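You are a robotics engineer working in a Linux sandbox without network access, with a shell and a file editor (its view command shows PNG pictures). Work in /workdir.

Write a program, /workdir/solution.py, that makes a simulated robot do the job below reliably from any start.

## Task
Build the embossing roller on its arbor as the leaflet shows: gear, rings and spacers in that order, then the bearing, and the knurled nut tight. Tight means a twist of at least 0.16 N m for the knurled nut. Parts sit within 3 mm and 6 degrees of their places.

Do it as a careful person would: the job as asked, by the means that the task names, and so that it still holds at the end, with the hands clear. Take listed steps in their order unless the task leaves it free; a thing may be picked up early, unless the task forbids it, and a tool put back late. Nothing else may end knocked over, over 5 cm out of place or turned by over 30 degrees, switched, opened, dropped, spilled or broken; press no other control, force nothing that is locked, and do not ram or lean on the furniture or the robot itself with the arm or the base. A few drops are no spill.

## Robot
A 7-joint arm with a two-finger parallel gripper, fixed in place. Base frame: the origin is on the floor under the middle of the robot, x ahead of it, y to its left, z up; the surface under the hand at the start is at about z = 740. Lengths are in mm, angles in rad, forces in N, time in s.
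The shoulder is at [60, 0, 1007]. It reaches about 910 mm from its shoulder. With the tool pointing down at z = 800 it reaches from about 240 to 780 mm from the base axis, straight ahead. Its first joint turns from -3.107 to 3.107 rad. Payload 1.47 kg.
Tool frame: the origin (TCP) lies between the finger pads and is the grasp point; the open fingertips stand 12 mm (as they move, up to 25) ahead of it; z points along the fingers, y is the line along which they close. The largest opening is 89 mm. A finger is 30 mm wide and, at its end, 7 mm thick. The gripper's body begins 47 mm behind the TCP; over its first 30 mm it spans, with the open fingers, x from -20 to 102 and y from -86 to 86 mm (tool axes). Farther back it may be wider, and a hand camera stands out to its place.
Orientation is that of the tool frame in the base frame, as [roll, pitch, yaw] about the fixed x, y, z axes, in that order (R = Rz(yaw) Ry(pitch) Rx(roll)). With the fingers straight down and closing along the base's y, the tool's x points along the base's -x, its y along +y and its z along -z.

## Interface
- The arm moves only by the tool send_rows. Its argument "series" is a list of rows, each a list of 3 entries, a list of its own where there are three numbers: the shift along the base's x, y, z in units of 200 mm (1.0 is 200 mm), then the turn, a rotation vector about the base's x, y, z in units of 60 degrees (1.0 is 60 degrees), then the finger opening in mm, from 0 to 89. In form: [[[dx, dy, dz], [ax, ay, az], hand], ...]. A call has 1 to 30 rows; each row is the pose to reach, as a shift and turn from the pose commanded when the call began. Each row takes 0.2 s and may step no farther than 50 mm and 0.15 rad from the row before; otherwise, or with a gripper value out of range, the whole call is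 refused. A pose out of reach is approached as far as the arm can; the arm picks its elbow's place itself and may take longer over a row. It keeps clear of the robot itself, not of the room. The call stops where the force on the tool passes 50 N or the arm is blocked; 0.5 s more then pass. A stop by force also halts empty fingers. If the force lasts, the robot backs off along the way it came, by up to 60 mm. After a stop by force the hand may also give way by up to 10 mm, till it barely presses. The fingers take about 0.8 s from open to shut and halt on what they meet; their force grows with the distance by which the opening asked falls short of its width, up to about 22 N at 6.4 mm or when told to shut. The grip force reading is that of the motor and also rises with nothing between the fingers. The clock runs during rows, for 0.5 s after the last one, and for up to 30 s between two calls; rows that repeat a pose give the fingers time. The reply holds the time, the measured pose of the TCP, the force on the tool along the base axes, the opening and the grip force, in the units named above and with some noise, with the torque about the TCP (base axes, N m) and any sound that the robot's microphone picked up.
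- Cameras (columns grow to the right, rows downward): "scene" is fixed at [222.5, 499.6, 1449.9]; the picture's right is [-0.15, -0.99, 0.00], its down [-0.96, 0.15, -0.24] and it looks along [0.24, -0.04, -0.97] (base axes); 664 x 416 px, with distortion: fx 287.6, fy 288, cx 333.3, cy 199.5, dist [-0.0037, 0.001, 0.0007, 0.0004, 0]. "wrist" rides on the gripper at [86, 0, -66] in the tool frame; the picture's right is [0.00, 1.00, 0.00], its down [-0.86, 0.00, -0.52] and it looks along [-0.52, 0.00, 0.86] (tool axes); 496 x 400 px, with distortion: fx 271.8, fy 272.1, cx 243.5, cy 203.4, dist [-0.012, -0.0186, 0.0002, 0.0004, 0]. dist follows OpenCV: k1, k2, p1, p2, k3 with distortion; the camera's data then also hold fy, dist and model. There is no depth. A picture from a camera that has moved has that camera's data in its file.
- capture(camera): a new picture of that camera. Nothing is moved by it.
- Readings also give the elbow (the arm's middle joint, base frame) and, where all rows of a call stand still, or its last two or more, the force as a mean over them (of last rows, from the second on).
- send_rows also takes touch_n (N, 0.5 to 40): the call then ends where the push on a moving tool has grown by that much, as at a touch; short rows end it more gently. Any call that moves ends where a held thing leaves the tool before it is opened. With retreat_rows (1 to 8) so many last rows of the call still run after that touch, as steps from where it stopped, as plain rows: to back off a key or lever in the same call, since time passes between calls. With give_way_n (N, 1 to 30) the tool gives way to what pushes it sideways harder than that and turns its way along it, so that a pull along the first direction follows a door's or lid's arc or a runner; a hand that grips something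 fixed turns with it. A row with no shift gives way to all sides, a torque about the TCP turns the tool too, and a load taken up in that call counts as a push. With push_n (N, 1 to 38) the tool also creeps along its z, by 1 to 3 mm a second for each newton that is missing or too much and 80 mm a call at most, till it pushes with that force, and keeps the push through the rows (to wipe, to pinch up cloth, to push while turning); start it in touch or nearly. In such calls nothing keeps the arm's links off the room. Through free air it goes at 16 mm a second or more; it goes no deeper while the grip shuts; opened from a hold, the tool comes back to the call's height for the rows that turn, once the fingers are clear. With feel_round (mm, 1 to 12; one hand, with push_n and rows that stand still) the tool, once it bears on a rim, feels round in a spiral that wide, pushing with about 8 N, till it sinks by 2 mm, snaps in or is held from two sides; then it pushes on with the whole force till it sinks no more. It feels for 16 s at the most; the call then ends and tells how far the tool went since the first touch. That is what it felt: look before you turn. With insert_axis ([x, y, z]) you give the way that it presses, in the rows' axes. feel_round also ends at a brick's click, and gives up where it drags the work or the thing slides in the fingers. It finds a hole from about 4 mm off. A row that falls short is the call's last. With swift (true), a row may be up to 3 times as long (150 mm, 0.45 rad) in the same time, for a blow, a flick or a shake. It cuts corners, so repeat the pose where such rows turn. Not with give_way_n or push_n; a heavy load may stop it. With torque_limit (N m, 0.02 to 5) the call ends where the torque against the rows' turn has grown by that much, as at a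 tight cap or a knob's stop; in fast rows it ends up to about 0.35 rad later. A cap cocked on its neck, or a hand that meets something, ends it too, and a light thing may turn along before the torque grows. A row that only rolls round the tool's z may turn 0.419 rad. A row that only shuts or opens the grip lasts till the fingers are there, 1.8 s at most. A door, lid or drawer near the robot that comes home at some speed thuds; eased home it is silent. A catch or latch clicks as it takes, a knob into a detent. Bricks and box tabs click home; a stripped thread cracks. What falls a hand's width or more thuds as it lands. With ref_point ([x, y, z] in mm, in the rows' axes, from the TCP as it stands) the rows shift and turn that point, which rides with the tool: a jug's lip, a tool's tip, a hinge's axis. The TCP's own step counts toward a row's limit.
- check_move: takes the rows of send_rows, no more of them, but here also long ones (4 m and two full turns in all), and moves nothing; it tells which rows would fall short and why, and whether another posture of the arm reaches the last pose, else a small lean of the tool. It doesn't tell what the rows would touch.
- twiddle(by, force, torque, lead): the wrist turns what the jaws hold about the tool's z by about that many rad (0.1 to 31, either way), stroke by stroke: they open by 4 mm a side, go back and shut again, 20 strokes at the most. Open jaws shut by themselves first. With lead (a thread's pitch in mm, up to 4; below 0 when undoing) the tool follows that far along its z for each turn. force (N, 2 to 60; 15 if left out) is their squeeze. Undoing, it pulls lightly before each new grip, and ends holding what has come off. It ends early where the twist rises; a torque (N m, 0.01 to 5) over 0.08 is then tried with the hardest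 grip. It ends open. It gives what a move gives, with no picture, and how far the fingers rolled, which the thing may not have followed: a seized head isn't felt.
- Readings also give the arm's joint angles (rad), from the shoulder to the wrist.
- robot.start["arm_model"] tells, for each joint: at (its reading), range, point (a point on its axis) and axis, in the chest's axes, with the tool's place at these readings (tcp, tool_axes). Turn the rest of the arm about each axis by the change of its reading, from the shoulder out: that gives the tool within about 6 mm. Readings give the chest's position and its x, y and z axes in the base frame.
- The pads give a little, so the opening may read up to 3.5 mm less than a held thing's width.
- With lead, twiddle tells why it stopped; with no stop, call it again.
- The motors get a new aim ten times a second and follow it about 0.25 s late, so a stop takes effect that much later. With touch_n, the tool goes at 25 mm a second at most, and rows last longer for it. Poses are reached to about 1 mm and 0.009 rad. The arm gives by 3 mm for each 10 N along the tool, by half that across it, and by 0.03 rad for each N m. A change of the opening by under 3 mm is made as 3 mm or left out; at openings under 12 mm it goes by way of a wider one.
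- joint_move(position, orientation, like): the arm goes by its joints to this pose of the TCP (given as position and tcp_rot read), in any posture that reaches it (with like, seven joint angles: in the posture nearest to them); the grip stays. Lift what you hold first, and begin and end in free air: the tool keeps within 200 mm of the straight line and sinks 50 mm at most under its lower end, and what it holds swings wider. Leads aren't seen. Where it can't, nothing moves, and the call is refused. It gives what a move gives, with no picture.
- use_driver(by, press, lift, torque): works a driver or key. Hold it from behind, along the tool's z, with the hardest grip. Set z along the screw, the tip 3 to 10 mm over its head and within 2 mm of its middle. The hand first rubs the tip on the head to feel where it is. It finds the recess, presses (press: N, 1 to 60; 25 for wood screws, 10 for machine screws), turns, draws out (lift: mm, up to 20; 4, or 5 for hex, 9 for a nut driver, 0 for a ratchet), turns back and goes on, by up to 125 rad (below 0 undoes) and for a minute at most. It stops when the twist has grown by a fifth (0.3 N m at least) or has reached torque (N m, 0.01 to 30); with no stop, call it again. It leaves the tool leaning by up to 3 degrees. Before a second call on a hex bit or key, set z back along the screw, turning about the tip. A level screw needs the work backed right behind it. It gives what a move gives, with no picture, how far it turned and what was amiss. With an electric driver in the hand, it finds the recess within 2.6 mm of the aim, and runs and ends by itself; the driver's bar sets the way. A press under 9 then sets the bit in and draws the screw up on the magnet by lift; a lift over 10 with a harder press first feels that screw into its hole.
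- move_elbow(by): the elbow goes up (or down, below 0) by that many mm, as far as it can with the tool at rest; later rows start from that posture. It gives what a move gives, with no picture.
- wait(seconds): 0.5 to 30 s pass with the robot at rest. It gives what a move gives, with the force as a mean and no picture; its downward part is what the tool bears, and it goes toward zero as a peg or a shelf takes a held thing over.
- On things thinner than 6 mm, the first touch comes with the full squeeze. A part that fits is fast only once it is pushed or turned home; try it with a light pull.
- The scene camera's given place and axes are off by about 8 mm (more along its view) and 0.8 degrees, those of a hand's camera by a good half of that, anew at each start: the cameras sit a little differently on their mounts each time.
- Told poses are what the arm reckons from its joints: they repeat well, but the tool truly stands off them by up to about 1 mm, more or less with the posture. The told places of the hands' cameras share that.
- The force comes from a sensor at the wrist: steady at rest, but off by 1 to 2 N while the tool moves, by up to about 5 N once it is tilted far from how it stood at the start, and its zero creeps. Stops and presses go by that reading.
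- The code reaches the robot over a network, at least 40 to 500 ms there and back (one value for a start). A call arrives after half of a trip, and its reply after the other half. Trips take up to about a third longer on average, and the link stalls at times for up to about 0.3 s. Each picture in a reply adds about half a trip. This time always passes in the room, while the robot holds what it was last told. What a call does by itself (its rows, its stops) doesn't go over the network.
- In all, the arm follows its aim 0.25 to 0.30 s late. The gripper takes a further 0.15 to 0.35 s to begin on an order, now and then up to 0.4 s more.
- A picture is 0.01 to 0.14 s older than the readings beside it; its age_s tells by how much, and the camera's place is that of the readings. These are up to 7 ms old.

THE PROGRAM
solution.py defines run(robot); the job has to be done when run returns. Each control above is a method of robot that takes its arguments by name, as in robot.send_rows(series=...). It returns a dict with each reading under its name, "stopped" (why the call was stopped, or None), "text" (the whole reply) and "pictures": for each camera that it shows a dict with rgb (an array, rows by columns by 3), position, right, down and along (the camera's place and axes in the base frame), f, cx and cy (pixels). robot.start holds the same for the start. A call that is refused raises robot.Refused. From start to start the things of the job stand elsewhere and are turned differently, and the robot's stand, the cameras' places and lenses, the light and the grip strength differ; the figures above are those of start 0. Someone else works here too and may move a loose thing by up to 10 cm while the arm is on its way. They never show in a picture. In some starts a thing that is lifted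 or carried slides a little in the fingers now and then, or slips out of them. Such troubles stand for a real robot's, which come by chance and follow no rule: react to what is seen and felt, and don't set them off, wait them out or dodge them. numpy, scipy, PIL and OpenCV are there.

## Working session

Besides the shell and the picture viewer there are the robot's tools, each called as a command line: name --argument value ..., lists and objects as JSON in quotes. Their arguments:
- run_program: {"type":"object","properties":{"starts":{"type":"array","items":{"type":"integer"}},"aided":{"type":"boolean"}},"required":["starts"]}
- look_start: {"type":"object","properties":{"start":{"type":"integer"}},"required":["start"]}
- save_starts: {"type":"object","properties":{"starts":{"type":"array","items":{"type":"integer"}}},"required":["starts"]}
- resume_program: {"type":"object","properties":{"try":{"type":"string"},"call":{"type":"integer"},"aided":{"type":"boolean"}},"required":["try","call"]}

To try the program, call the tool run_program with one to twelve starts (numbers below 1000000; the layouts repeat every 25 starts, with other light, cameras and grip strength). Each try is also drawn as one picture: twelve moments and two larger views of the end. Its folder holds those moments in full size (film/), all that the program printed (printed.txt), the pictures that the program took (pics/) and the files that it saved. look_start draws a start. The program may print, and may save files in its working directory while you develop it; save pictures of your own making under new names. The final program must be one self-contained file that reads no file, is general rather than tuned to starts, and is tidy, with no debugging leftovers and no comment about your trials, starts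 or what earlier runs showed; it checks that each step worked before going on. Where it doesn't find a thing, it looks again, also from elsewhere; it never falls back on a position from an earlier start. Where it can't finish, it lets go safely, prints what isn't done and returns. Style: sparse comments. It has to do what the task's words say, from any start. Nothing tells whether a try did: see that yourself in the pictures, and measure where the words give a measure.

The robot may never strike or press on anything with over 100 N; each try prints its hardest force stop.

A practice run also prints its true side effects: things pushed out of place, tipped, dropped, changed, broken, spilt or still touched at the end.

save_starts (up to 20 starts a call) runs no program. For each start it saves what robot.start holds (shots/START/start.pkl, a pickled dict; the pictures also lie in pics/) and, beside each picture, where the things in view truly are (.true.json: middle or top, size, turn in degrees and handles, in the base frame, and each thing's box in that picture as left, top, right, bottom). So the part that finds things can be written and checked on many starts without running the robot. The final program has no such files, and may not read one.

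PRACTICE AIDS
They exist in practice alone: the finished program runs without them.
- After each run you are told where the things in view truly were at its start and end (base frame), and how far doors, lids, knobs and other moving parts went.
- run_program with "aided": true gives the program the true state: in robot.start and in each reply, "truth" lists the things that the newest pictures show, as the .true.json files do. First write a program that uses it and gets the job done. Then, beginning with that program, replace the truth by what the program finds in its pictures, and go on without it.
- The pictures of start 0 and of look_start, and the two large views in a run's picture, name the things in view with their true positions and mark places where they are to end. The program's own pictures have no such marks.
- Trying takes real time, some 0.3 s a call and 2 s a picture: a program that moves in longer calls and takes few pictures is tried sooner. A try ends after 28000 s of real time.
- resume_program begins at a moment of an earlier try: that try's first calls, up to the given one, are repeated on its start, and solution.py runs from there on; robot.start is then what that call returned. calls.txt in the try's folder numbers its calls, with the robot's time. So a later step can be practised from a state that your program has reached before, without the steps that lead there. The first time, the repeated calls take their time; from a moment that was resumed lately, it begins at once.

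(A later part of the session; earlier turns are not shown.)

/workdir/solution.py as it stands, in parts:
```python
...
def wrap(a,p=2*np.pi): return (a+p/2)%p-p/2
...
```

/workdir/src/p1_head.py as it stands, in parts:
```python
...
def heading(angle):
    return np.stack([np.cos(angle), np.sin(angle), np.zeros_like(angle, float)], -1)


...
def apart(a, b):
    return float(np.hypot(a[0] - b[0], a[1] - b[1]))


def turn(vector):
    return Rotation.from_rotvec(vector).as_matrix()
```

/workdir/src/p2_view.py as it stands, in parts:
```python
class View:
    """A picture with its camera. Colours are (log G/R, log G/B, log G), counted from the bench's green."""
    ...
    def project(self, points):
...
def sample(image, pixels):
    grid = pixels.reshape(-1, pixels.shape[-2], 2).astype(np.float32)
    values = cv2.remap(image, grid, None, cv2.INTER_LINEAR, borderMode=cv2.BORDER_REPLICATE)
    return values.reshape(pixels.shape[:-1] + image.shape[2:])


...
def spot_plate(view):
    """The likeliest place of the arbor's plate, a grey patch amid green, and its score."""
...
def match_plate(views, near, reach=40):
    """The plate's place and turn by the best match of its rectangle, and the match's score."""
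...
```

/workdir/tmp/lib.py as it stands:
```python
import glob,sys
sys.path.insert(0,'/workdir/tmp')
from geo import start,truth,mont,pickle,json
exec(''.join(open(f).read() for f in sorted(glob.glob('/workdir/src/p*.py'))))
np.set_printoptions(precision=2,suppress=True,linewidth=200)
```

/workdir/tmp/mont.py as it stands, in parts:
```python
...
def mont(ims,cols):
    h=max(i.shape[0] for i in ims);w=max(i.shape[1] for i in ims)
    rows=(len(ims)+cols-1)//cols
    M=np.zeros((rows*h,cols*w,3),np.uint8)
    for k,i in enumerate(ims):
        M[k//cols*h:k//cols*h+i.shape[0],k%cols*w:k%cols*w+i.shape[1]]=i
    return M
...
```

View /workdir/tmp/a.png

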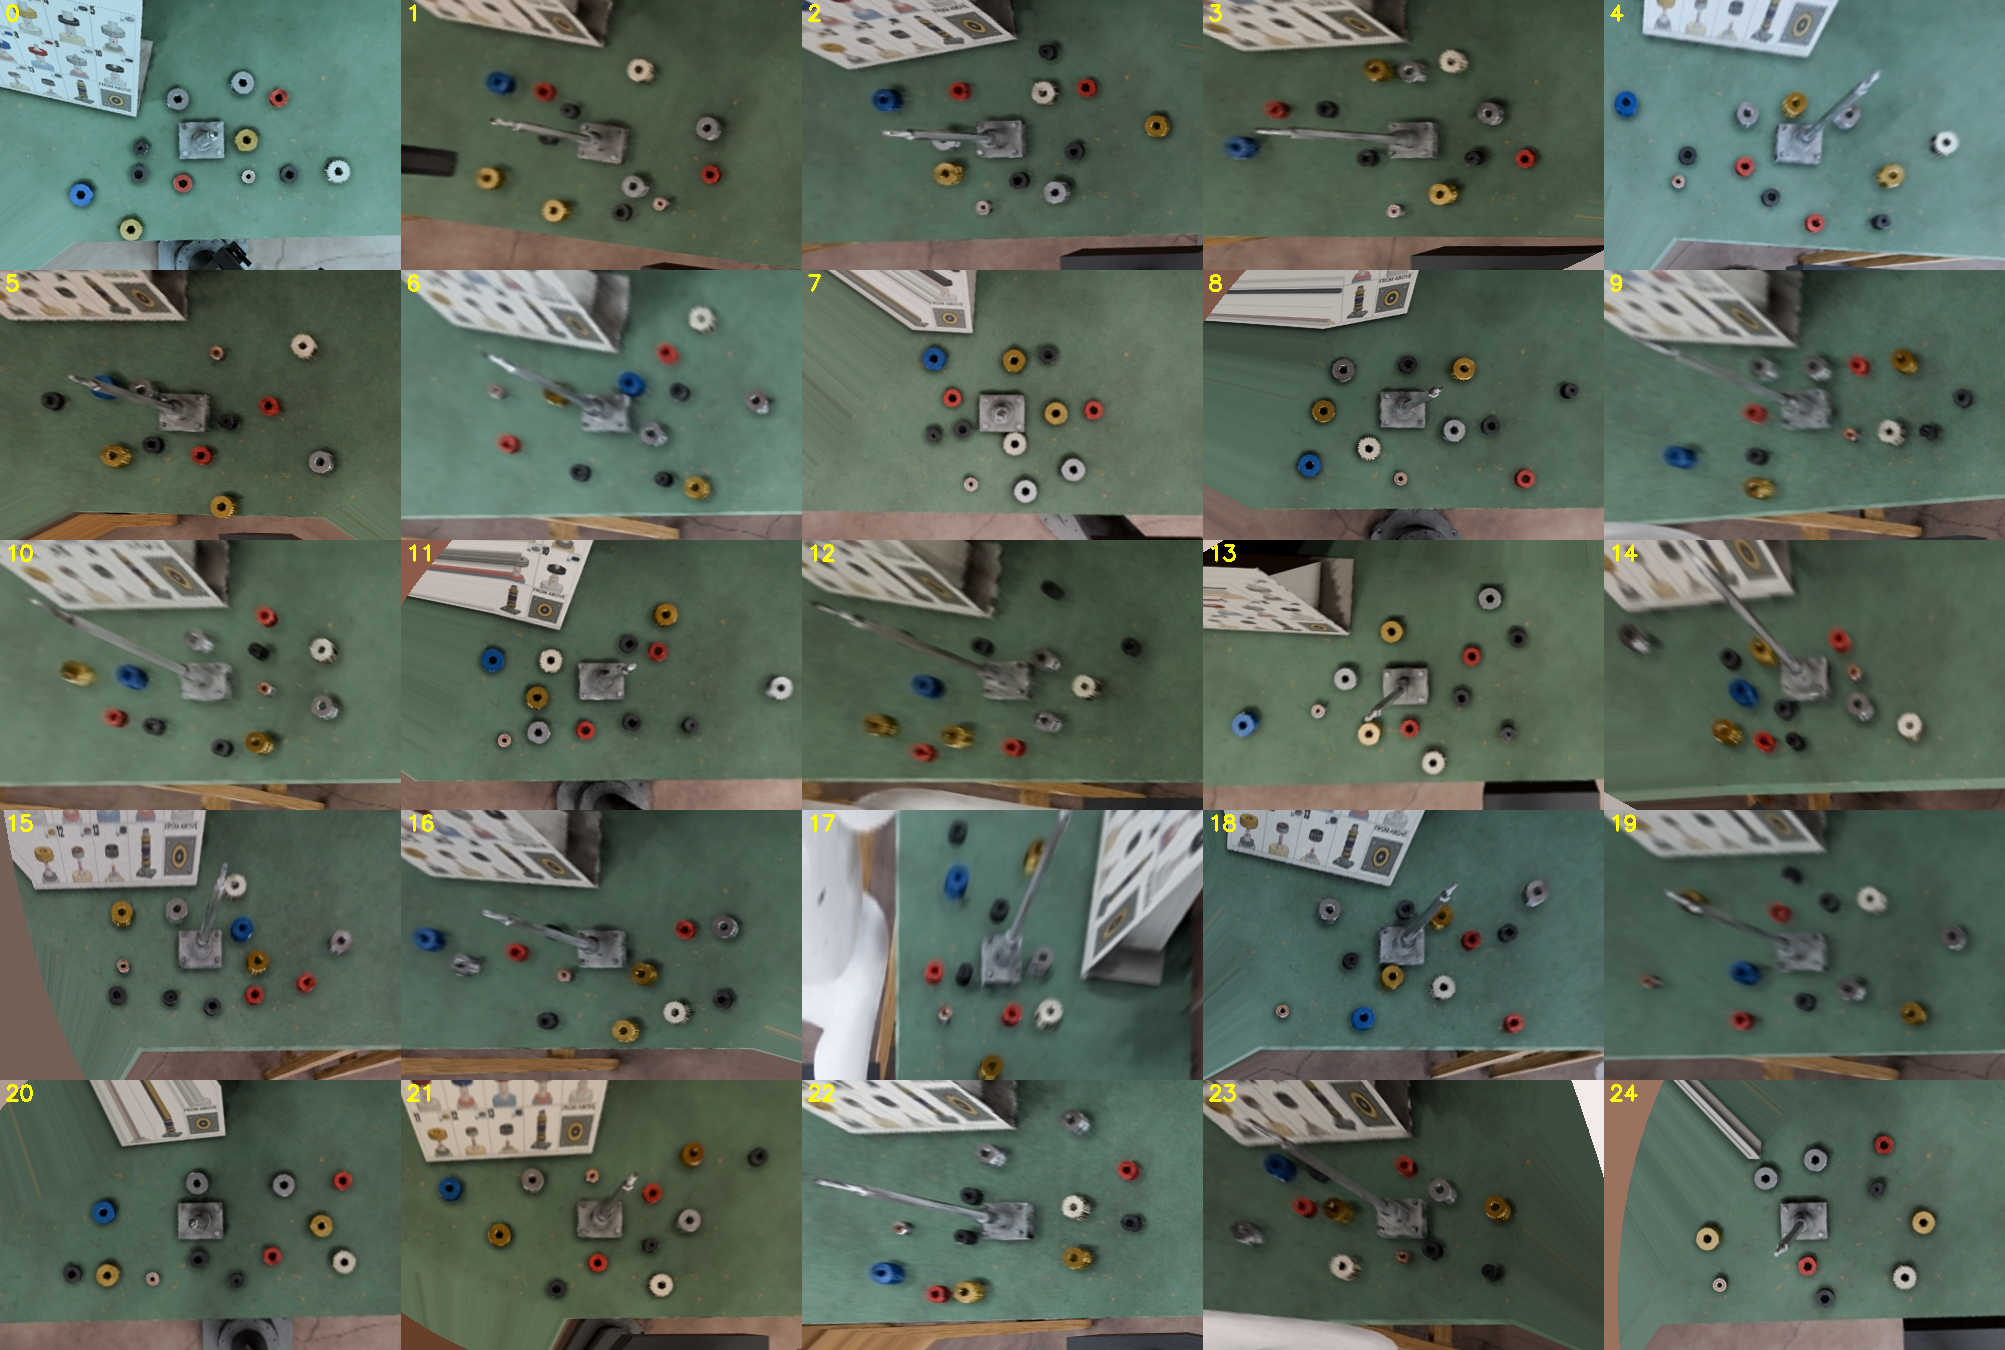

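```bash
cd /workdir; python3 - <<'E'
import pickle
L=pickle.load(open('runs/006_start2/log.pkl','rb'))
for n,r in L[-7:]:
    print(n,r['reading']['position'],[(t['name'],t['centre'],t['yaw'],t['tilt'],t['foot_top_z']) for t in r['truth'] if t['name'] in('knurled nut','ball bearing')])
E
cat > src/p5_arm.py <<'E'
SHOULDER = np.array([60.0, 0.0, 1007.0])
CAMERA = np.array([86.0, 0.0, -66.0])
CAMERA_SLANT = 0.543
WRIST_SWING = 2.7


def azimuth(point):
    return np.arctan2(point[1] - SHOULDER[1], point[0] - SHOULDER[0])


def tool_axes(yaw, tilt=0.0):
    """The camera's side faces yaw; the fingers lean that way by tilt, which raises the camera."""
    return turn(yaw * UP) @ turn([0, -tilt, 0]) @ np.diag([1.0, -1.0, -1.0])


def yaw_and_tilt(axes):
    return np.arctan2(axes[0, 1], -axes[1, 1]), np.arcsin(axes[2, 0])


def fingertips(opening):
    """How far the fingertips stand ahead of the TCP."""
    return np.sqrt(55.0 ** 2 - (opening / 2 - 9.0) ** 2) - 29.5


class Arm:
    """Moves to absolute poses; "aim" is the pose that the robot was last told."""

    def __init__(self, robot):
        self.robot = robot
        self.opening = 89.0
        self.read(robot.start, 1.0)

    def read(self, reply, trust=1.0):
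        """Takes in a reply, and draws the aim toward the measured pose by the share trust."""
        self.reply = reply
        self.place = np.array(reply["position"], float)
        self.axes = Rotation.from_euler("xyz", reply["tcp_rot"]).as_matrix()
        self.width = reply["width"]
        if trust < 1:
            shift = self.place - self.aim[0]
            twist = Rotation.from_matrix(self.axes @ self.aim[1].T).as_rotvec()
            if np.linalg.norm(shift) < 1.8 and np.linalg.norm(twist) < 0.02:
                self.aim = (self.aim[0] + trust * shift, turn(trust * twist) @ self.aim[1])
                return
        self.aim = (self.place, self.axes)

    def follow(self, poses, **options):
        """Runs through the poses; False if the robot stopped on the way."""
        for first in range(0, len(poses), 30):
            leg = poses[first:first + 30]
            rows = [[((place - self.aim[0]) / 200).tolist(),
                     (Rotation.from_matrix(axes @ self.aim[1].T).as_rotvec() / (np.pi / 3)).tolist(),
                     float(self.opening)] for place, axes in leg]
            reply = self.robot.send_rows(series=rows, **options)
            if reply["stopped"]:
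                self.aim = (np.array(reply["position"], float), leg[-1][1])
            else:
                self.aim = leg[-1]
            self.read(reply, 0.2)
            if reply["stopped"]:
                return False
        return True

    def line(self, places, yaw=None, tilt=None, step=40.0):
        """Poses along straight legs. The yaw changes the way round that the last joint allows."""
        poses, (start, axes) = [], self.aim
        yaw0, tilt0 = yaw_and_tilt(axes)
        for place in np.reshape(places, (-1, 3)).astype(float):
            yaw1 = yaw0 if yaw is None else yaw
            swing = wrap(azimuth(place) - azimuth(start)) + wrap(yaw1 - azimuth(place)) - wrap(yaw0 - azimuth(start))
            lean = 0.0 if tilt is None else tilt - tilt0
            count = int(max(np.linalg.norm(place - start) / step, np.hypot(swing, lean) / 0.13)) + 1
            poses += [(start + (place - start) * k, tool_axes(yaw0 + swing * k, tilt0 + lean * k))
                      for k in np.arange(1, count + 1) / count]
            start, yaw0, tilt0 = place, yaw0 + swing, tilt0 + lean
        return poses

    def move(self, place, yaw=None, tilt=None, step=40.0, **options):
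        return self.follow(self.line(place, yaw, tilt, step), **options)

    def grip(self, opening):
        self.opening = opening
        self.follow([self.aim])


E
cat > tmp/collect.py <<'E'
import pickle
def run(robot):
    arm=Arm(robot);log=[]
    def snap(n,cam='wrist'):
        r=robot.capture(camera=cam);log.append((n,r['pictures'][cam],r.get('truth'),arm.reply));return View(r['pictures'][cam])
    def look_at(t,height=1050):
        y=azimuth(t);r=apart(t,SHOULDER);rc=np.clip(r-40,340,600)
        tilt=CAMERA_SLANT+np.arctan2(r-rc-30,height+100-BENCH)
        arm.move(at(SHOULDER+rc*heading(y),height),y,tilt)
    V=[View(robot.start['pictures'][c]) for c in('scene','wrist')]
    c=max([spot_plate(v) for v in V],key=lambda r:r[1])[0]
    look_at(c);v=snap('s0')
    ar,sc=match_plate([v],c);print(ar,sc,arm.reply['joint angles'])
    for s in (-1,1):
        look_at(at(ar,0)+s*300*heading(ar[2]));snap('s');print(arm.reply['joint angles'],arm.reply['stopped'])
    a=azimuth(ar)
    arm.move(at(ar,1050),a-2.2,0)
    for d,z in ((-2.2,985),(-1.1,945),(0,985),(1.1,945),(2.2,945)):
        arm.move(at(ar,z),a+d,0);snap('a');print(arm.reply['joint angles'],arm.reply['stopped'])
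    if abs(robot.start['position'][0]-331.7)<1:
        arm.move(at(ar,1100),a)
        for y in (0,np.pi/2,-np.pi/2):
            arm.move([400,-150,1030],y);snap('hand','scene')
    pickle.dump(log,open('log.pkl','wb'))
E
cat src/p*.py tmp/collect.py > solution.py
```

```text
grip [672.1, 229.5, 766.3] [('ball bearing', [460.0, 350.0, 903.0], 30.0, 0, [898.0, 908.0]), ('knurled nut', [673.0, 229.0, 747.0], -69.0, 0, [740.0, 754.0])]
held [459.2, 349.5, 961.3] [('ball bearing', [460.0, 350.0, 903.0], 30.0, 0, [898.0, 908.0]), ('knurled nut', [459.0, 351.0, 942.0], 29.0, 0, [935.0, 949.0])]
nut [459.8, 349.0, 944.6] [('ball bearing', [460.0, 350.0, 903.0], 30.0, 0, [898.0, 908.0]), ('knurled nut', [460.0, 350.0, 925.0], 30.0, 0, [918.0, 932.0])]
tw [460.5, 350.2, 940.1] [('ball bearing', [460.0, 350.0, 903.0], 30.0, 0, [898.0, 908.0]), ('knurled nut', [460.0, 350.0, 921.0], 29.0, 0, [914.0, 928.0])]
tw [460.6, 350.6, 937.0] [('ball bearing', [460.0, 350.0, 903.0], 30.0, 0, [898.0, 908.0]), ('knurled nut', [460.0, 350.0, 917.0], -153.0, 0, [910.0, 924.0])]
tw [459.6, 350.6, 937.0] [('ball bearing', [460.0, 350.0, 903.0], 30.0, 0, [898.0, 908.0]), ('knurled nut', [460.0, 350.0, 916.0], 30.0, 0, [909.0, 923.0])]
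after [458.8, 349.9, 961.1] [('ball bearing', [460.0, 350.0, 903.0], 30.0, 0, [898.0, 908.0]), ('knurled nut', [460.0, 350.0, 916.0], 30.0, 0, [909.0, 923.0])]
```

run_program --starts '[2]' --aided true

```text
start 2: the program ran to its end; ended at 44 s after 24 calls; force stops 0; side effects: none; picture: runs/007_start2/film.png
truly, at the start (base frame, mm): drive gear middle [571.0, 240.0, 746.0], turned 83.0 degrees; brass dot ring middle [378.0, 480.0, 747.0], turned -95.0 degrees; black spacer middle [425.0, 171.0, 744.0], turned -165.0 degrees; steel quilting ring middle [325.0, 214.0, 747.0], turned -131.0 degrees; red spacer middle [582.0, 452.0, 744.0], turned -7.0 degrees; blued wave ring middle [563.0, 629.0, 747.0], turned 42.0 degrees; red spacer middle [582.0, 137.0, 744.0], turned 12.0 degrees; steel quilting ring middle [463.0, 484.0, 747.0], turned 85.0 degrees; black spacer middle [355.0, 310.0, 744.0], turned -64.0 degrees; brass dot ring middle [483.0, -37.0, 747.0], turned -170.0 degrees; ball bearing middle [291.0, 395.0, 745.0], turned 179.0 degrees; knurled nut middle [673.0, 230.0, 747.0], turned -69.0 degrees
truly, at the end (base frame, mm): drive gear middle [571.0, 240.0, 746.0], turned 83.0 degrees; brass dot ring middle [378.0, 480.0, 747.0], turned -95.0 degrees; black spacer middle [425.0, 171.0, 744.0], turned -165.0 degrees; steel quilting ring middle [325.0, 214.0, 747.0], turned -131.0 degrees; red spacer middle [582.0, 452.0, 744.0], turned -7.0 degrees; blued wave ring middle [563.0, 629.0, 747.0], turned 42.0 degrees; red spacer middle [582.0, 137.0, 744.0], turned 12.0 degrees; steel quilting ring middle [463.0, 484.0, 747.0], turned 85.0 degrees; black spacer middle [355.0, 310.0, 744.0], turned -64.0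 degrees; brass dot ring middle [483.0, -37.0, 747.0], turned -170.0 degrees; ball bearing middle [291.0, 395.0, 745.0], turned 179.0 degrees; knurled nut middle [673.0, 230.0, 747.0], turned -69.0 degrees
[460.         350.           1.57079633] 0.883000373840332 [0.497, -0.368, 0.216, 2.391, 0.155, 0.545, -0.113]
[0.143, -0.846, -0.021, 2.705, -0.014, 0.714, 0.007] None
[0.611, -0.026, 0.412, 2.248, 0.058, 0.063, -0.047] None
[0.405, 0.209, 0.347, 1.742, -0.075, 1.208, 2.257] None
[0.321, 0.248, 0.438, 1.819, -0.119, 1.103, 1.182] None
[0.225, 0.225, 0.548, 1.745, -0.124, 1.206, 0.084] None
[0.091, 0.284, 0.702, 1.822, -0.204, 1.11, -0.956] None
[-0.035, 0.318, 0.848, 1.826, -0.267, 1.114, -2.011] None
```

```bash
cd /workdir; cat > tmp/c.py <<'E'
exec(open('tmp/lib.py').read())
L=pickle.load(open('runs/007_start2/log.pkl','rb'))
ims=[]
for n,p,T,r in L:
    if n!='hand': continue
    v=View(p);P=np.array(r['position']);R=Rotation.from_euler('xyz',r['tcp_rot']).as_matrix()
    a,b=np.meshgrid(np.arange(-150,150,.5),np.arange(-300,40,.5))
    ax=0 if abs(R[0,0])>.5 else 1
    G=P+a[...,None]*R[:,ax]+b[...,None]*R[:,2]
    im=sample(v.rgb,v.project(G)).astype(np.uint8)[...,::-1].copy()
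    for k in range(-140,150,20):
        cv2.line(im,(2*(k+150),0),(2*(k+150),680),(0,255,255) if k==0 else (90,160,160),1);cv2.putText(im,str(k),(2*(k+150)-12,12),0,.35,(0,0,255))
    for k in range(-280,40,40): cv2.line(im,(0,2*(k+300)),(600,2*(k+300)),(90,160,160),1);cv2.putText(im,str(k),(0,2*(k+300)),0,.4,(0,0,255))
    ims.append(im)
A=mont(ims,3)
B=mont([p['rgb'][...,::-1] for n,p,T,r in L if n!='hand'],4)
B=cv2.resize(B,(1800,int(B.shape[0]*1800/B.shape[1])))
cv2.imwrite('tmp/a.png',np.vstack([A,B]))
E
python3 tmp/c.py
```

```text
(no output)
```

View /workdir/tmp/a.png

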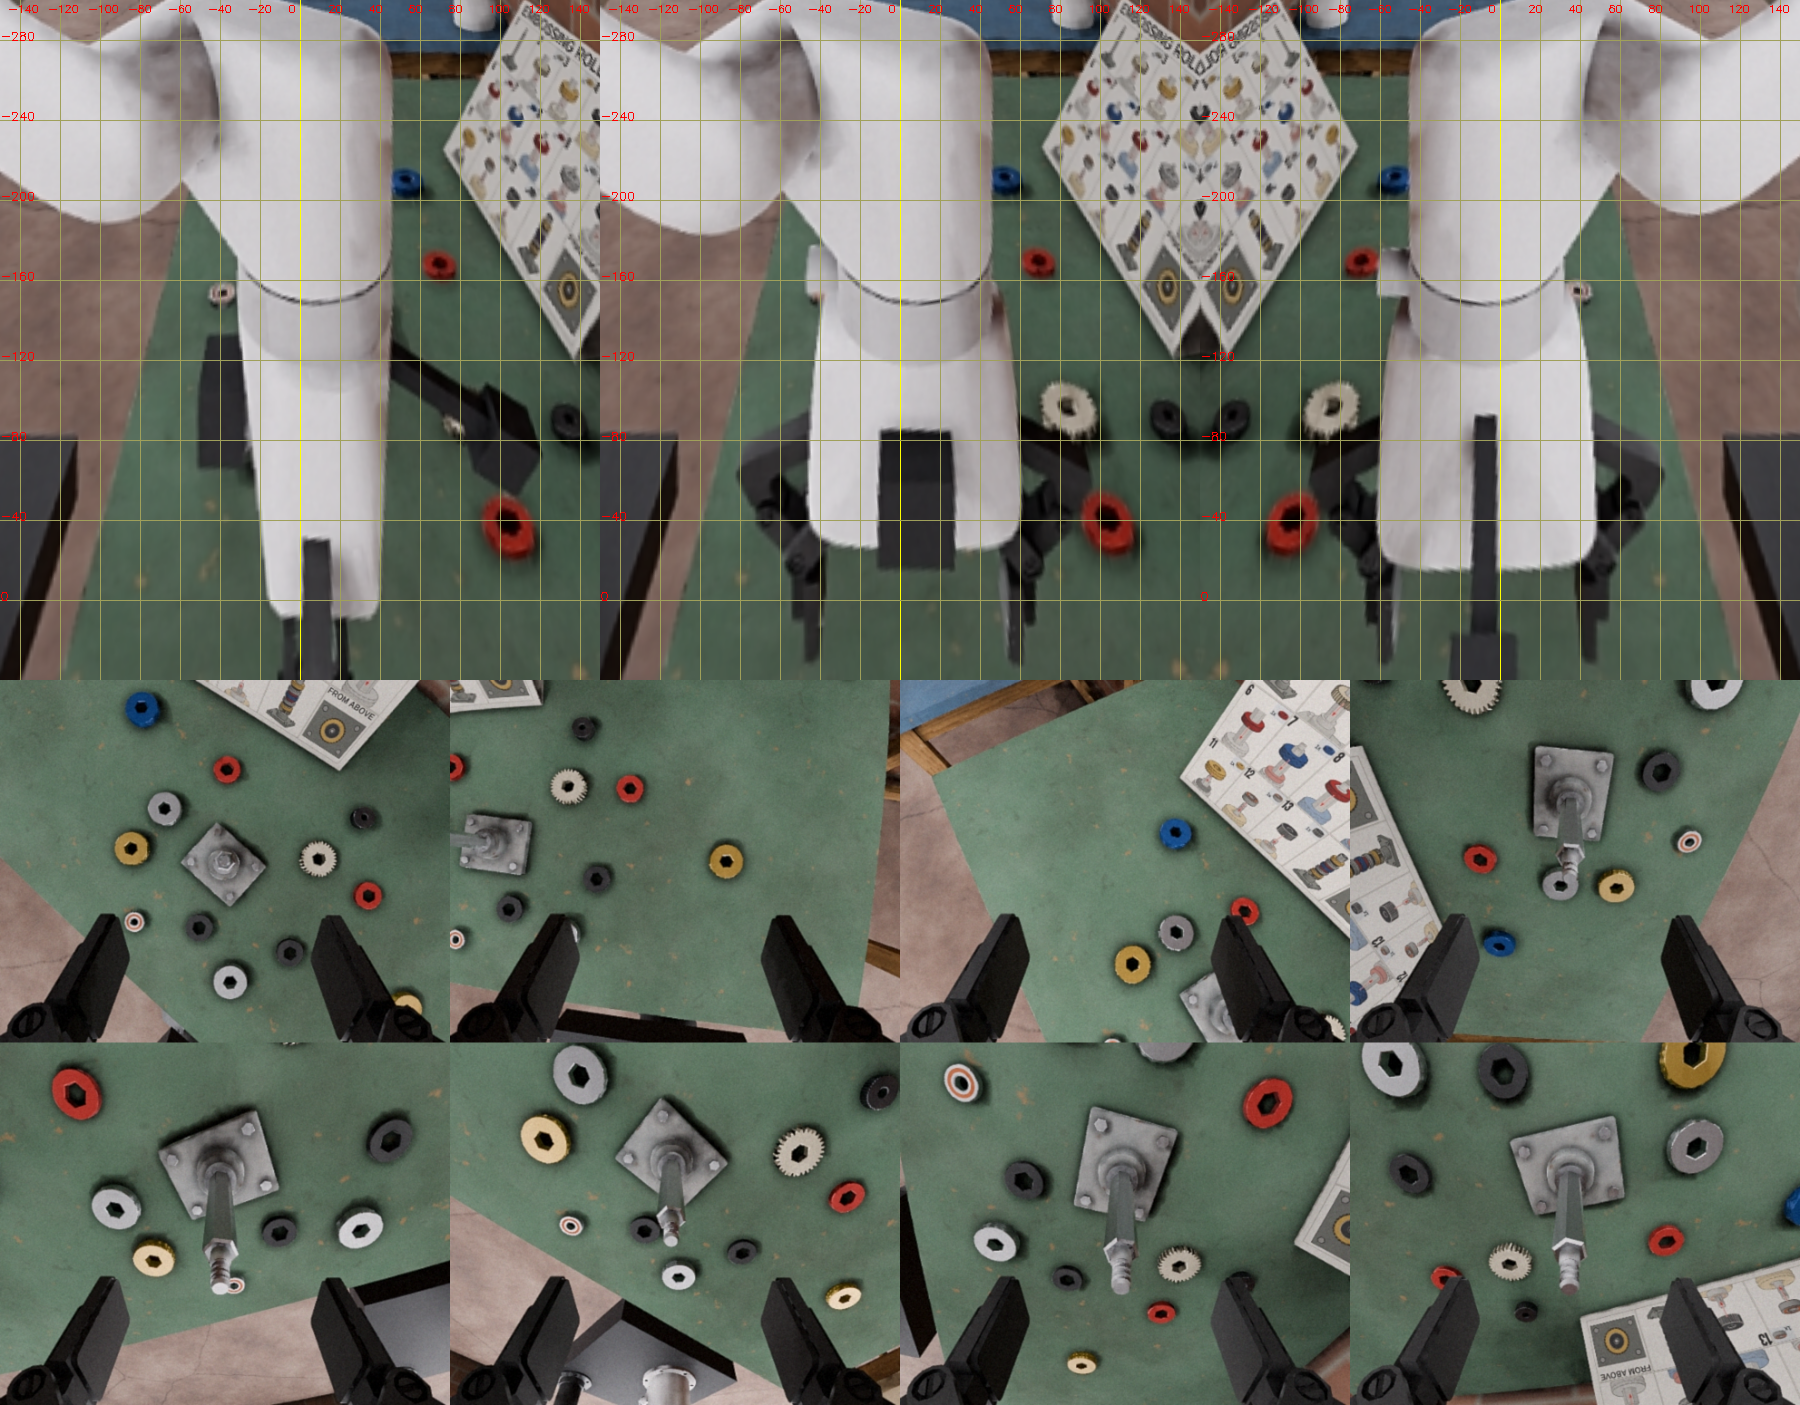

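```bash
cd /workdir; python3 - <<'E'
s=open('tmp/collect.py').read()
s=s.replace("""    if abs(robot.start['position'][0]-331.7)<1:
        arm.move(at(ar,1100),a)
        for y in (0,np.pi/2,-np.pi/2):
            arm.move([400,-150,1030],y);snap('hand','scene')
""","""    arm.move(at(ar,1000),a)
    for t in robot.start['truth']:
        c=np.array(t['centre']);r=apart(c,SHOULDER)
        if r>670 or apart(c,ar)<135 or t['name']=='leaflet': continue
        y=np.arctan2(*(ar[:2]-c[:2])[::-1])+np.pi
        back=heading(ar[2]-np.pi/2);back*=np.sign(back@at(ar,0))
        if (c-at(ar,0))@back>60: continue
        if abs(wrap(y-azimuth(c)))>2.6: continue
        arm.opening=t['size'][0]+10
        arm.move(at(c,970),y);snap('high');arm.move(at(c,800));snap('low');arm.move(at(c,970))
""").replace("    arm.move(at(ar,1050),a-2.2,0)\n","    arm.move(at(ar,1050),a-2.2,0)\n    arm.read(robot.move_elbow(by=200));print('elbow',arm.reply['time'],arm.reply['joint angles'],arm.reply['text'][-120:])\n")
s=s.replace("snap('s');print(arm.reply['joint angles'],arm.reply['stopped'])","snap('s')").replace("snap('a');print(arm.reply['joint angles'],arm.reply['stopped'])","snap('a')")
open('tmp/collect.py','w').write(s)
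E
cat src/p*.py tmp/collect.py > solution.py
```

```text
(no output)
```

run_program --starts '[0,4,5,7,8,10,17,21,23,24]' --aided true

```text
start 0: the program ran to its end; ended at 101 s after 59 calls; force stops 0; side effects: none; picture: runs/008_start0/film.png
truly, at the start (base frame, mm): drive gear middle [503.0, 169.0, 746.0], turned 95.0 degrees; brass dot ring middle [45.0, 440.0, 747.0], turned -132.0 degrees; black spacer middle [415.0, 250.0, 744.0], turned 131.0 degrees; steel quilting ring middle [497.0, 491.0, 747.0], turned -142.0 degrees; red spacer middle [217.0, 426.0, 744.0], turned 76.0 degrees; blued wave ring middle [22.0, 589.0, 747.0], turned 164.0 degrees; red spacer middle [534.0, 401.0, 744.0], turned 145.0 degrees; steel quilting ring middle [357.0, 579.0, 747.0], turned -4.0 degrees; black spacer middle [156.0, 521.0, 744.0], turned 145.0 degrees; brass dot ring middle [401.0, 387.0, 747.0], turned -55.0 degrees; ball bearing middle [341.0, 320.0, 745.0], turned 119.0 degrees; knurled nut middle [206.0, 563.0, 747.0], turned 39.0 degrees
truly, at the end (base frame, mm): drive gear middle [503.0, 169.0, 746.0], turned 95.0 degrees; brass dot ring middle [45.0, 440.0, 747.0], turned -132.0 degrees; black spacer middle [415.0, 250.0, 744.0], turned 131.0 degrees; steel quilting ring middle [497.0, 491.0, 747.0], turned -142.0 degrees; red spacer middle [217.0, 426.0, 744.0], turned 76.0 degrees; blued wave ring middle [22.0, 589.0, 747.0], turned 164.0 degrees; red spacer middle [534.0, 401.0, 744.0], turned 145.0 degrees; steel quilting ring middle [357.0, 579.0, 747.0], turned -4.0 degrees; black spacer middle [156.0, 521.0, 744.0], turned 145.0 degrees; brass dot ring middle [401.0, 387.0, 747.0], turned -55.0 degrees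; ball bearing middle [341.0, 320.0, 745.0], turned 119.0 degrees; knurled nut middle [206.0, 563.0, 747.0], turned 39.0 degrees; leaflet middle [229.0, 854.0, 873.0], turned -59.0 degrees
[324.        468.          2.3387412] 0.9107911586761475 [0.737, -0.33, 0.278, 2.351, 0.187, 0.546, -0.133]
elbow 16.5 [0.77, 0.211, 0.33, 1.553, -0.068, 1.388, 2.248]  the arm can: row 1
chest position: [-0.2, -0.2, 1007.0]
chest axes: [[1.0, 0.0, 0.0], [0.0, 1.0, 0.0], [0.0, 0.0, 1.0]]

start 4: the program ran to its end; ended at 94 s after 56 calls; force stops 0; side effects: none; picture: runs/008_start4/film.png
truly, at the start (base frame, mm): drive gear middle [483.0, -115.0, 746.0], turned -94.0 degrees; brass dot ring middle [556.0, 266.0, 747.0], turned -17.0 degrees; black spacer middle [323.0, 310.0, 744.0], turned -76.0 degrees; steel quilting ring middle [537.0, 134.0, 747.0], turned -108.0 degrees; red spacer middle [395.0, 381.0, 744.0], turned 70.0 degrees; blued wave ring middle [531.0, 686.0, 747.0], turned 21.0 degrees; red spacer middle [265.0, 196.0, 744.0], turned -121.0 degrees; steel quilting ring middle [523.0, 385.0, 747.0], turned -134.0 degrees; black spacer middle [415.0, 525.0, 744.0], turned 54.0 degrees; brass dot ring middle [394.0, 16.0, 747.0], turned -163.0 degrees; ball bearing middle [347.0, 545.0, 745.0], turned 108.0 degrees; knurled nut middle [278.0, 33.0, 747.0], turned 81.0 degrees
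truly, at the end (base frame, mm): drive gear middle [483.0, -115.0, 746.0], turned -94.0 degrees; brass dot ring middle [556.0, 266.0, 747.0], turned -17.0 degrees; black spacer middle [323.0, 310.0, 744.0], turned -76.0 degrees; steel quilting ring middle [537.0, 134.0, 747.0], turned -108.0 degrees; red spacer middle [395.0, 381.0, 744.0], turned 70.0 degrees; blued wave ring middle [531.0, 686.0, 747.0], turned 21.0 degrees; red spacer middle [265.0, 196.0, 744.0], turned -121.0 degrees; steel quilting ring middle [523.0, 385.0, 747.0], turned -134.0 degrees; black spacer middle [415.0, 525.0, 744.0], turned 54.0 degrees; brass dot ring middle [394.0, 16.0, 747.0], turned -163.0 degrees; ball bearing middle [347.0, 545.0, 745.0], turned 108.0 degrees; knurled nut middle [278.0, 33.0, 747.0], turned 81.0 degrees
[458.         250.           1.57079633] 0.9482049942016602 [0.538, -0.597, 0.017, 2.567, 0.017, 0.604, -0.01]
elbow 16.7 [0.428, -0.037, 0.131, 1.843, 0.007, 1.332, 2.197] s the arm can: row 1
chest position: [0.1, -0.0, 1007.0]
chest axes: [[1.0, 0.0, 0.0], [0.0, 1.0, 0.0], [0.0, 0.0, 1.0]]

start 5: the program ran to its end; ended at 81 s after 40 calls; force stops 0; side effects: none; picture: runs/008_start5/film.png
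truly, at the start (base frame, mm): drive gear middle [632.0, 13.0, 746.0], turned 103.0 degrees; brass dot ring middle [348.0, 462.0, 747.0], turned 43.0 degrees; black spacer middle [378.0, 376.0, 744.0], turned -141.0 degrees; steel quilting ring middle [348.0, -36.0, 747.0], turned 126.0 degrees; red spacer middle [356.0, 257.0, 744.0], turned -171.0 degrees; blued wave ring middle [515.0, 491.0, 747.0], turned -164.0 degrees; red spacer middle [482.0, 96.0, 744.0], turned 10.0 degrees; steel quilting ring middle [509.0, 397.0, 747.0], turned 54.0 degrees; black spacer middle [479.0, 619.0, 744.0], turned 91.0 degrees; brass dot ring middle [231.0, 199.0, 747.0], turned 20.0 degrees; ball bearing middle [608.0, 222.0, 745.0], turned -135.0 degrees; knurled nut middle [439.0, 194.0, 747.0], turned -3.0 degrees
truly, at the end (base frame, mm): drive gear middle [632.0, 13.0, 746.0], turned 103.0 degrees; brass dot ring middle [409.0, 443.0, 747.0], turned 42.0 degrees; black spacer middle [378.0, 376.0, 744.0], turned -141.0 degrees; steel quilting ring middle [348.0, -36.0, 747.0], turned 126.0 degrees; red spacer middle [356.0, 257.0, 744.0], turned -171.0 degrees; blued wave ring middle [515.0, 491.0, 747.0], turned -164.0 degrees; red spacer middle [482.0, 96.0, 744.0], turned 10.0 degrees; steel quilting ring middle [509.0, 397.0, 747.0], turned 54.0 degrees; black spacer middle [479.0, 619.0, 744.0], turned 91.0 degrees; brass dot ring middle [231.0, 199.0, 747.0], turned 20.0 degrees; ball bearing middle [608.0, 222.0, 745.0], turned -135.0 degrees; knurled nut middle [439.0, 194.0, 747.0], turned -3.0 degrees
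[456.         300.           1.57079633] 0.8313919901847839 [0.152, -0.485, 0.415, 2.447, 0.37, 0.6, -0.276]
elbow 18.9 [-0.07, 0.079, 0.749, 1.735, -0.054, 1.347, 2.239] as the arm can: row 1
chest position: [0.2, 0.1, 1007.2]
chest axes: [[1.0, 0.0, 0.0], [0.0, 1.0, 0.0], [0.0, 0.0, 1.0]]

start 7: the program ran to its end; ended at 69 s after 40 calls; force stops 0; side effects: none; picture: runs/008_start7/film.png
truly, at the start (base frame, mm): drive gear middle [368.0, -385.0, 746.0], turned -139.0 degrees; brass dot ring middle [371.0, -589.0, 747.0], turned -153.0 degrees; black spacer middle [286.0, -605.0, 744.0], turned -93.0 degrees; steel quilting ring middle [224.0, -324.0, 747.0], turned -121.0 degrees; red spacer middle [522.0, -497.0, 744.0], turned 150.0 degrees; blued wave ring middle [568.0, -593.0, 747.0], turned -122.0 degrees; red spacer middle [174.0, -469.0, 744.0], turned -44.0 degrees; steel quilting ring middle [341.0, -270.0, 747.0], turned -123.0 degrees; black spacer middle [496.0, -419.0, 744.0], turned 42.0 degrees; brass dot ring middle [268.0, -461.0, 747.0], turned 93.0 degrees; ball bearing middle [475.0, -285.0, 745.0], turned -54.0 degrees; knurled nut middle [568.0, -404.0, 747.0], turned 52.0 degrees
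truly, at the end (base frame, mm): drive gear middle [368.0, -385.0, 746.0], turned -139.0 degrees; brass dot ring middle [371.0, -589.0, 747.0], turned -153.0 degrees; black spacer middle [286.0, -605.0, 744.0], turned -93.0 degrees; steel quilting ring middle [224.0, -324.0, 747.0], turned -121.0 degrees; red spacer middle [522.0, -497.0, 744.0], turned 150.0 degrees; blued wave ring middle [568.0, -593.0, 747.0], turned -122.0 degrees; red spacer middle [174.0, -469.0, 744.0], turned -44.0 degrees; steel quilting ring middle [341.0, -270.0, 747.0], turned -123.0 degrees; black spacer middle [496.0, -419.0, 744.0], turned 42.0 degrees; brass dot ring middle [268.0, -461.0, 747.0], turned 93.0 degrees; ball bearing middle [475.0, -285.0, 745.0], turned -54.0 degrees; knurled nut middle [568.0, -404.0, 747.0], turned 52.0 degrees; leaflet middle [680.0, -766.0, 873.0], turned 177.0 degrees
[ 404. -460.    0.] 0.8413742184638977 [-0.853, -0.236, -0.07, 2.278, -0.042, 0.532, 0.031]
elbow 17.7 [-1.052, 0.351, 0.159, 1.354, -0.056, 1.44, 2.234] as the arm can: row 1
chest position: [0.1, 0.1, 1007.0]
chest axes: [[1.0, 0.0, 0.0], [0.0, 1.0, 0.0], [0.0, 0.0, 1.0]]

start 8: the program ran to its end; ended at 81 s after 46 calls; force stops 0; side effects: none; picture: runs/008_start8/film.png
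truly, at the start (base frame, mm): drive gear middle [462.0, 436.0, 746.0], turned 32.0 degrees; brass dot ring middle [556.0, 549.0, 747.0], turned 82.0 degrees; black spacer middle [518.0, 129.0, 744.0], turned -88.0 degrees; steel quilting ring middle [506.0, 225.0, 747.0], turned 44.0 degrees; red spacer middle [491.0, 708.0, 744.0], turned 101.0 degrees; blued wave ring middle [421.0, 584.0, 747.0], turned 47.0 degrees; red spacer middle [385.0, 46.0, 744.0], turned 9.0 degrees; steel quilting ring middle [659.0, 499.0, 747.0], turned 60.0 degrees; black spacer middle [674.0, 335.0, 744.0], turned 76.0 degrees; brass dot ring middle [661.0, 198.0, 747.0], turned 70.0 degrees; ball bearing middle [386.0, 357.0, 745.0], turned -43.0 degrees; knurled nut middle [605.0, -67.0, 747.0], turned -24.0 degrees
truly, at the end (base frame, mm): drive gear middle [462.0, 436.0, 746.0], turned 32.0 degrees; brass dot ring middle [556.0, 549.0, 747.0], turned 82.0 degrees; black spacer middle [518.0, 129.0, 744.0], turned -88.0 degrees; steel quilting ring middle [506.0, 225.0, 747.0], turned 44.0 degrees; blued wave ring middle [421.0, 584.0, 747.0], turned 47.0 degrees; red spacer middle [385.0, 46.0, 744.0], turned 9.0 degrees; steel quilting ring middle [659.0, 499.0, 747.0], turned 60.0 degrees; black spacer middle [674.0, 335.0, 744.0], turned 76.0 degrees; brass dot ring middle [661.0, 198.0, 747.0], turned 70.0 degrees; ball bearing middle [386.0, 357.0, 745.0], turned -43.0 degrees; knurled nut middle [605.0, -67.0, 747.0], turned -24.0 degrees; cardboard core middle [960.0, -210.0, 789.0], turned 90.0 degrees
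[564.         354.           1.57079633] 0.8886752724647522 [0.705, -0.084, -0.084, 2.124, -0.007, 0.532, 0.003]
elbow 18.1 [0.649, 0.541, -0.063, 1.066, 0.031, 1.538, 2.185] s the arm can: row 1
chest position: [0.1, -0.0, 1007.1]
chest axes: [[1.0, 0.0, 0.0], [0.0, 1.0, 0.0], [0.0, 0.0, 1.0]]

start 10: the program ran to its end; ended at 77 s after 46 calls; force stops 0; side effects: none; picture: runs/008_start10/film.png
truly, at the start (base frame, mm): drive gear middle [584.0, 0.0, 746.0], turned -57.0 degrees; brass dot ring middle [536.0, 633.0, 747.0], turned -69.0 degrees; black spacer middle [341.0, 261.0, 744.0], turned 125.0 degrees; steel quilting ring middle [440.0, -4.0, 747.0], turned 46.0 degrees; red spacer middle [421.0, 536.0, 744.0], turned -179.0 degrees; blued wave ring middle [524.0, 490.0, 747.0], turned -52.0 degrees; red spacer middle [676.0, 148.0, 744.0], turned 23.0 degrees; steel quilting ring middle [614.0, 321.0, 747.0], turned 67.0 degrees; black spacer middle [398.0, 438.0, 744.0], turned -14.0 degrees; brass dot ring middle [351.0, 162.0, 747.0], turned -82.0 degrees; ball bearing middle [490.0, 147.0, 745.0], turned 25.0 degrees; knurled nut middle [585.0, 166.0, 747.0], turned 80.0 degrees
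truly, at the end (base frame, mm): drive gear middle [584.0, 0.0, 746.0], turned -57.0 degrees; brass dot ring middle [536.0, 633.0, 747.0], turned -69.0 degrees; black spacer middle [341.0, 261.0, 744.0], turned 125.0 degrees; steel quilting ring middle [440.0, -4.0, 747.0], turned 46.0 degrees; red spacer middle [421.0, 536.0, 744.0], turned -179.0 degrees; blued wave ring middle [524.0, 490.0, 747.0], turned -52.0 degrees; red spacer middle [676.0, 148.0, 744.0], turned 23.0 degrees; steel quilting ring middle [614.0, 321.0, 747.0], turned 67.0 degrees; black spacer middle [398.0, 438.0, 744.0], turned -14.0 degrees; brass dot ring middle [351.0, 162.0, 747.0], turned -82.0 degrees; ball bearing middle [490.0, 147.0, 745.0], turned 25.0 degrees; knurled nut middle [585.0, 166.0, 747.0], turned 80.0 degrees
[510.         296.           1.57079633] 0.8925125598907471 [0.712, -0.321, -0.112, 2.354, -0.072, 0.541, 0.056]
elbow 16.4 [0.625, 0.208, -0.051, 1.545, 0.012, 1.389, 2.194] as the arm can: row 1
chest position: [0.0, 0.0, 1007.0]
chest axes: [[1.0, 0.0, 0.0], [0.0, 1.0, 0.0], [0.0, 0.0, 1.0]]

start 17: the program crashed; ended at 44 s after 26 calls; force stops 0; side effects: none; picture: runs/008_start17/film.png
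truly, at the start (base frame, mm): drive gear middle [575.0, 320.0, 746.0], turned 42.0 degrees; brass dot ring middle [543.0, 701.0, 747.0], turned -80.0 degrees; black spacer middle [455.0, 577.0, 744.0], turned -50.0 degrees; steel quilting ring middle [469.0, 50.0, 747.0], turned 131.0 degrees; red spacer middle [296.0, 430.0, 744.0], turned -172.0 degrees; blued wave ring middle [349.0, 644.0, 747.0], turned 139.0 degrees; red spacer middle [487.0, 320.0, 744.0], turned -45.0 degrees; steel quilting ring middle [553.0, 445.0, 747.0], turned -108.0 degrees; black spacer middle [353.0, 770.0, 744.0], turned 72.0 degrees; brass dot ring middle [434.0, 187.0, 747.0], turned -59.0 degrees; ball bearing middle [322.0, 324.0, 745.0], turned 170.0 degrees; knurled nut middle [368.0, 419.0, 747.0], turned 96.0 degrees
truly, at the end (base frame, mm): drive gear middle [575.0, 320.0, 746.0], turned 42.0 degrees; brass dot ring middle [543.0, 701.0, 747.0], turned -80.0 degrees; steel quilting ring middle [469.0, 50.0, 747.0], turned 131.0 degrees; red spacer middle [296.0, 430.0, 744.0], turned -172.0 degrees; red spacer middle [487.0, 320.0, 744.0], turned -45.0 degrees; steel quilting ring middle [553.0, 445.0, 747.0], turned -108.0 degrees; brass dot ring middle [434.0, 187.0, 747.0], turned -59.0 degrees; ball bearing middle [322.0, 324.0, 745.0], turned 170.0 degrees; knurled nut middle [368.0, 419.0, 747.0], turned 96.0 degrees
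[466.         454.           1.57079633] 0.8386774659156799 [1.169, 0.026, -0.311, 2.002, 0.019, 0.548, -0.016]
elbow 17.2 [1.007, 0.976, 0.841, 0.565, 1.861, -1.583, -1.859] s the arm can: row 1
chest position: [0.1, -0.0, 1007.1]
chest axes: [[1.0, 0.0, 0.0], [0.0, 1.0, 0.0], [0.0, 0.0, 1.0]]
Traceback (most recent call last):
  File "solution.py", line 255, in run
    arm.move(at(c,970),y);snap('high');arm.move(at(c,800));snap('low');arm.move(at(c,970))
    ~~~~~~~~^^^^^^^^^^^^^
  File "solution.py", line 219, in move
    return self.follow(self.line(place, yaw, tilt, step), **options)
           ~~~~~~~~~~~^^^^^^^^^^^^^^^^^^^^^^^^^^^^^^^^^^^^^^^^^^^^^^
  File "solution.py", line 194, in follow
    reply = self.robot.send_rows(series=rows, **options)
Refused: row 1 steps farther than a row can; nothing moved

start 21: the program ran to its end; ended at 80 s after 41 calls; force stops 0; side effects: none; picture: runs/008_start21/film.png
truly, at the start (base frame, mm): drive gear middle [293.0, 148.0, 746.0], turned -87.0 degrees; brass dot ring middle [422.0, 553.0, 747.0], turned -179.0 degrees; black spacer middle [613.0, -100.0, 744.0], turned -158.0 degrees; steel quilting ring middle [452.0, 79.0, 747.0], turned 111.0 degrees; red spacer middle [350.0, 306.0, 744.0], turned 131.0 degrees; blued wave ring middle [538.0, 676.0, 747.0], turned 70.0 degrees; red spacer middle [524.0, 168.0, 744.0], turned 119.0 degrees; steel quilting ring middle [558.0, 469.0, 747.0], turned 145.0 degrees; black spacer middle [285.0, 410.0, 744.0], turned 83.0 degrees; brass dot ring middle [619.0, 69.0, 747.0], turned -88.0 degrees; ball bearing middle [568.0, 319.0, 745.0], turned -4.0 degrees; knurled nut middle [393.0, 172.0, 747.0], turned 22.0 degrees
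truly, at the end (base frame, mm): drive gear middle [293.0, 148.0, 746.0], turned -87.0 degrees; brass dot ring middle [422.0, 553.0, 747.0], turned -179.0 degrees; black spacer middle [613.0, -100.0, 744.0], turned -158.0 degrees; steel quilting ring middle [452.0, 79.0, 747.0], turned 111.0 degrees; red spacer middle [350.0, 306.0, 744.0], turned 131.0 degrees; blued wave ring middle [538.0, 676.0, 747.0], turned 70.0 degrees; red spacer middle [524.0, 168.0, 744.0], turned 119.0 degrees; steel quilting ring middle [558.0, 469.0, 747.0], turned 145.0 degrees; black spacer middle [285.0, 410.0, 744.0], turned 83.0 degrees; brass dot ring middle [619.0, 69.0, 747.0], turned -88.0 degrees; ball bearing middle [568.0, 319.0, 745.0], turned -4.0 degrees; knurled nut middle [393.0, 172.0, 747.0], turned 22.0 degrees
[460.         304.           1.57079633] 0.8679835200309753 [0.243, -0.436, 0.375, 2.421, 0.305, 0.579, -0.223]
elbow 19.7 [0.03, 0.098, 0.654, 1.709, -0.061, 1.356, 2.244] s the arm can: row 1
chest position: [-0.1, 0.2, 1007.0]
chest axes: [[1.0, 0.0, 0.0], [0.0, 1.0, 0.0], [0.0, 0.0, 1.0]]

start 23: the program ran to its end; ended at 74 s after 34 calls; force stops 0; side effects: none; picture: runs/008_start23/film.png
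truly, at the start (base frame, mm): drive gear middle [437.0, 442.0, 746.0], turned -13.0 degrees; brass dot ring middle [578.0, 456.0, 747.0], turned 163.0 degrees; black spacer middle [482.0, 227.0, 744.0], turned -170.0 degrees; steel quilting ring middle [624.0, 197.0, 747.0], turned -101.0 degrees; red spacer middle [589.0, 543.0, 744.0], turned -13.0 degrees; blued wave ring middle [686.0, 598.0, 747.0], turned -10.0 degrees; red spacer middle [690.0, 291.0, 744.0], turned 22.0 degrees; steel quilting ring middle [524.0, 681.0, 747.0], turned 23.0 degrees; black spacer middle [676.0, 506.0, 744.0], turned 39.0 degrees; brass dot ring middle [582.0, 61.0, 747.0], turned 168.0 degrees; ball bearing middle [463.0, 295.0, 745.0], turned -59.0 degrees; knurled nut middle [423.0, 78.0, 747.0], turned -128.0 degrees
truly, at the end (base frame, mm): drive gear middle [437.0, 442.0, 746.0], turned -13.0 degrees; brass dot ring middle [578.0, 456.0, 747.0], turned 163.0 degrees; black spacer middle [482.0, 227.0, 744.0], turned -170.0 degrees; steel quilting ring middle [624.0, 197.0, 747.0], turned -101.0 degrees; red spacer middle [589.0, 543.0, 744.0], turned -13.0 degrees; blued wave ring middle [686.0, 598.0, 747.0], turned -10.0 degrees; red spacer middle [690.0, 291.0, 744.0], turned 22.0 degrees; steel quilting ring middle [524.0, 681.0, 747.0], turned 23.0 degrees; black spacer middle [676.0, 506.0, 744.0], turned 39.0 degrees; brass dot ring middle [582.0, 61.0, 747.0], turned 168.0 degrees; ball bearing middle [463.0, 295.0, 745.0], turned -59.0 degrees; knurled nut middle [423.0, 78.0, 747.0], turned -128.0 degrees
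[568.         296.           1.57079633] 0.8310431838035583 [-0.216, -0.279, 0.726, 2.241, 0.346, 0.56, -0.246]
elbow 21.6 [-2.18, -0.459, 2.529, 1.272, 0.262, 1.487, 2.051]  the arm can: row 1
chest position: [-0.1, -0.2, 1006.9]
chest axes: [[1.0, 0.0, 0.0], [0.0, 1.0, 0.0], [0.0, 0.0, 1.0]]

start 24: the program ran to its end; ended at 78 s after 41 calls; force stops 0; side effects: none; picture: runs/008_start24/film.png
truly, at the start (base frame, mm): drive gear middle [158.0, -267.0, 746.0], turned 57.0 degrees; brass dot ring middle [632.0, -374.0, 747.0], turned 112.0 degrees; black spacer middle [354.0, -219.0, 744.0], turned -94.0 degrees; steel quilting ring middle [367.0, -557.0, 747.0], turned -3.0 degrees; red spacer middle [394.0, -299.0, 744.0], turned -132.0 degrees; blued wave ring middle [644.0, -494.0, 747.0], turned -12.0 degrees; red spacer middle [200.0, -589.0, 744.0], turned 49.0 degrees; steel quilting ring middle [488.0, -516.0, 747.0], turned 179.0 degrees; black spacer middle [798.0, -406.0, 744.0], turned 74.0 degrees; brass dot ring middle [110.0, -399.0, 747.0], turned 157.0 degrees; ball bearing middle [608.0, -260.0, 745.0], turned -108.0 degrees; knurled nut middle [220.0, -481.0, 747.0], turned 162.0 degrees
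truly, at the end (base frame, mm): drive gear middle [158.0, -267.0, 746.0], turned 57.0 degrees; brass dot ring middle [632.0, -374.0, 747.0], turned 112.0 degrees; black spacer middle [354.0, -219.0, 744.0], turned -94.0 degrees; steel quilting ring middle [367.0, -557.0, 747.0], turned -3.0 degrees; red spacer middle [394.0, -299.0, 744.0], turned -132.0 degrees; blued wave ring middle [644.0, -494.0, 747.0], turned -12.0 degrees; red spacer middle [200.0, -589.0, 744.0], turned 49.0 degrees; steel quilting ring middle [488.0, -516.0, 747.0], turned 179.0 degrees; black spacer middle [798.0, -406.0, 744.0], turned 74.0 degrees; brass dot ring middle [149.0, -342.0, 747.0], turned 157.0 degrees; ball bearing middle [608.0, -260.0, 745.0], turned -108.0 degrees; knurled nut middle [220.0, -481.0, 747.0], turned 162.0 degrees; leaflet middle [708.0, -670.0, 873.0], turned 177.0 degrees
[ 404. -414.    0.] 0.8983685970306396 [-1.061, -0.375, 0.152, 2.396, 0.101, 0.553, -0.079]
elbow 16.4 [-1.471, 0.257, 0.696, 1.548, -0.166, 1.395, 2.313] s the arm can: row 1
chest position: [0.0, -0.0, 1006.9]
chest axes: [[1.0, 0.0, 0.0], [0.0, 1.0, 0.0], [0.0, 0.0, 1.0]]
```

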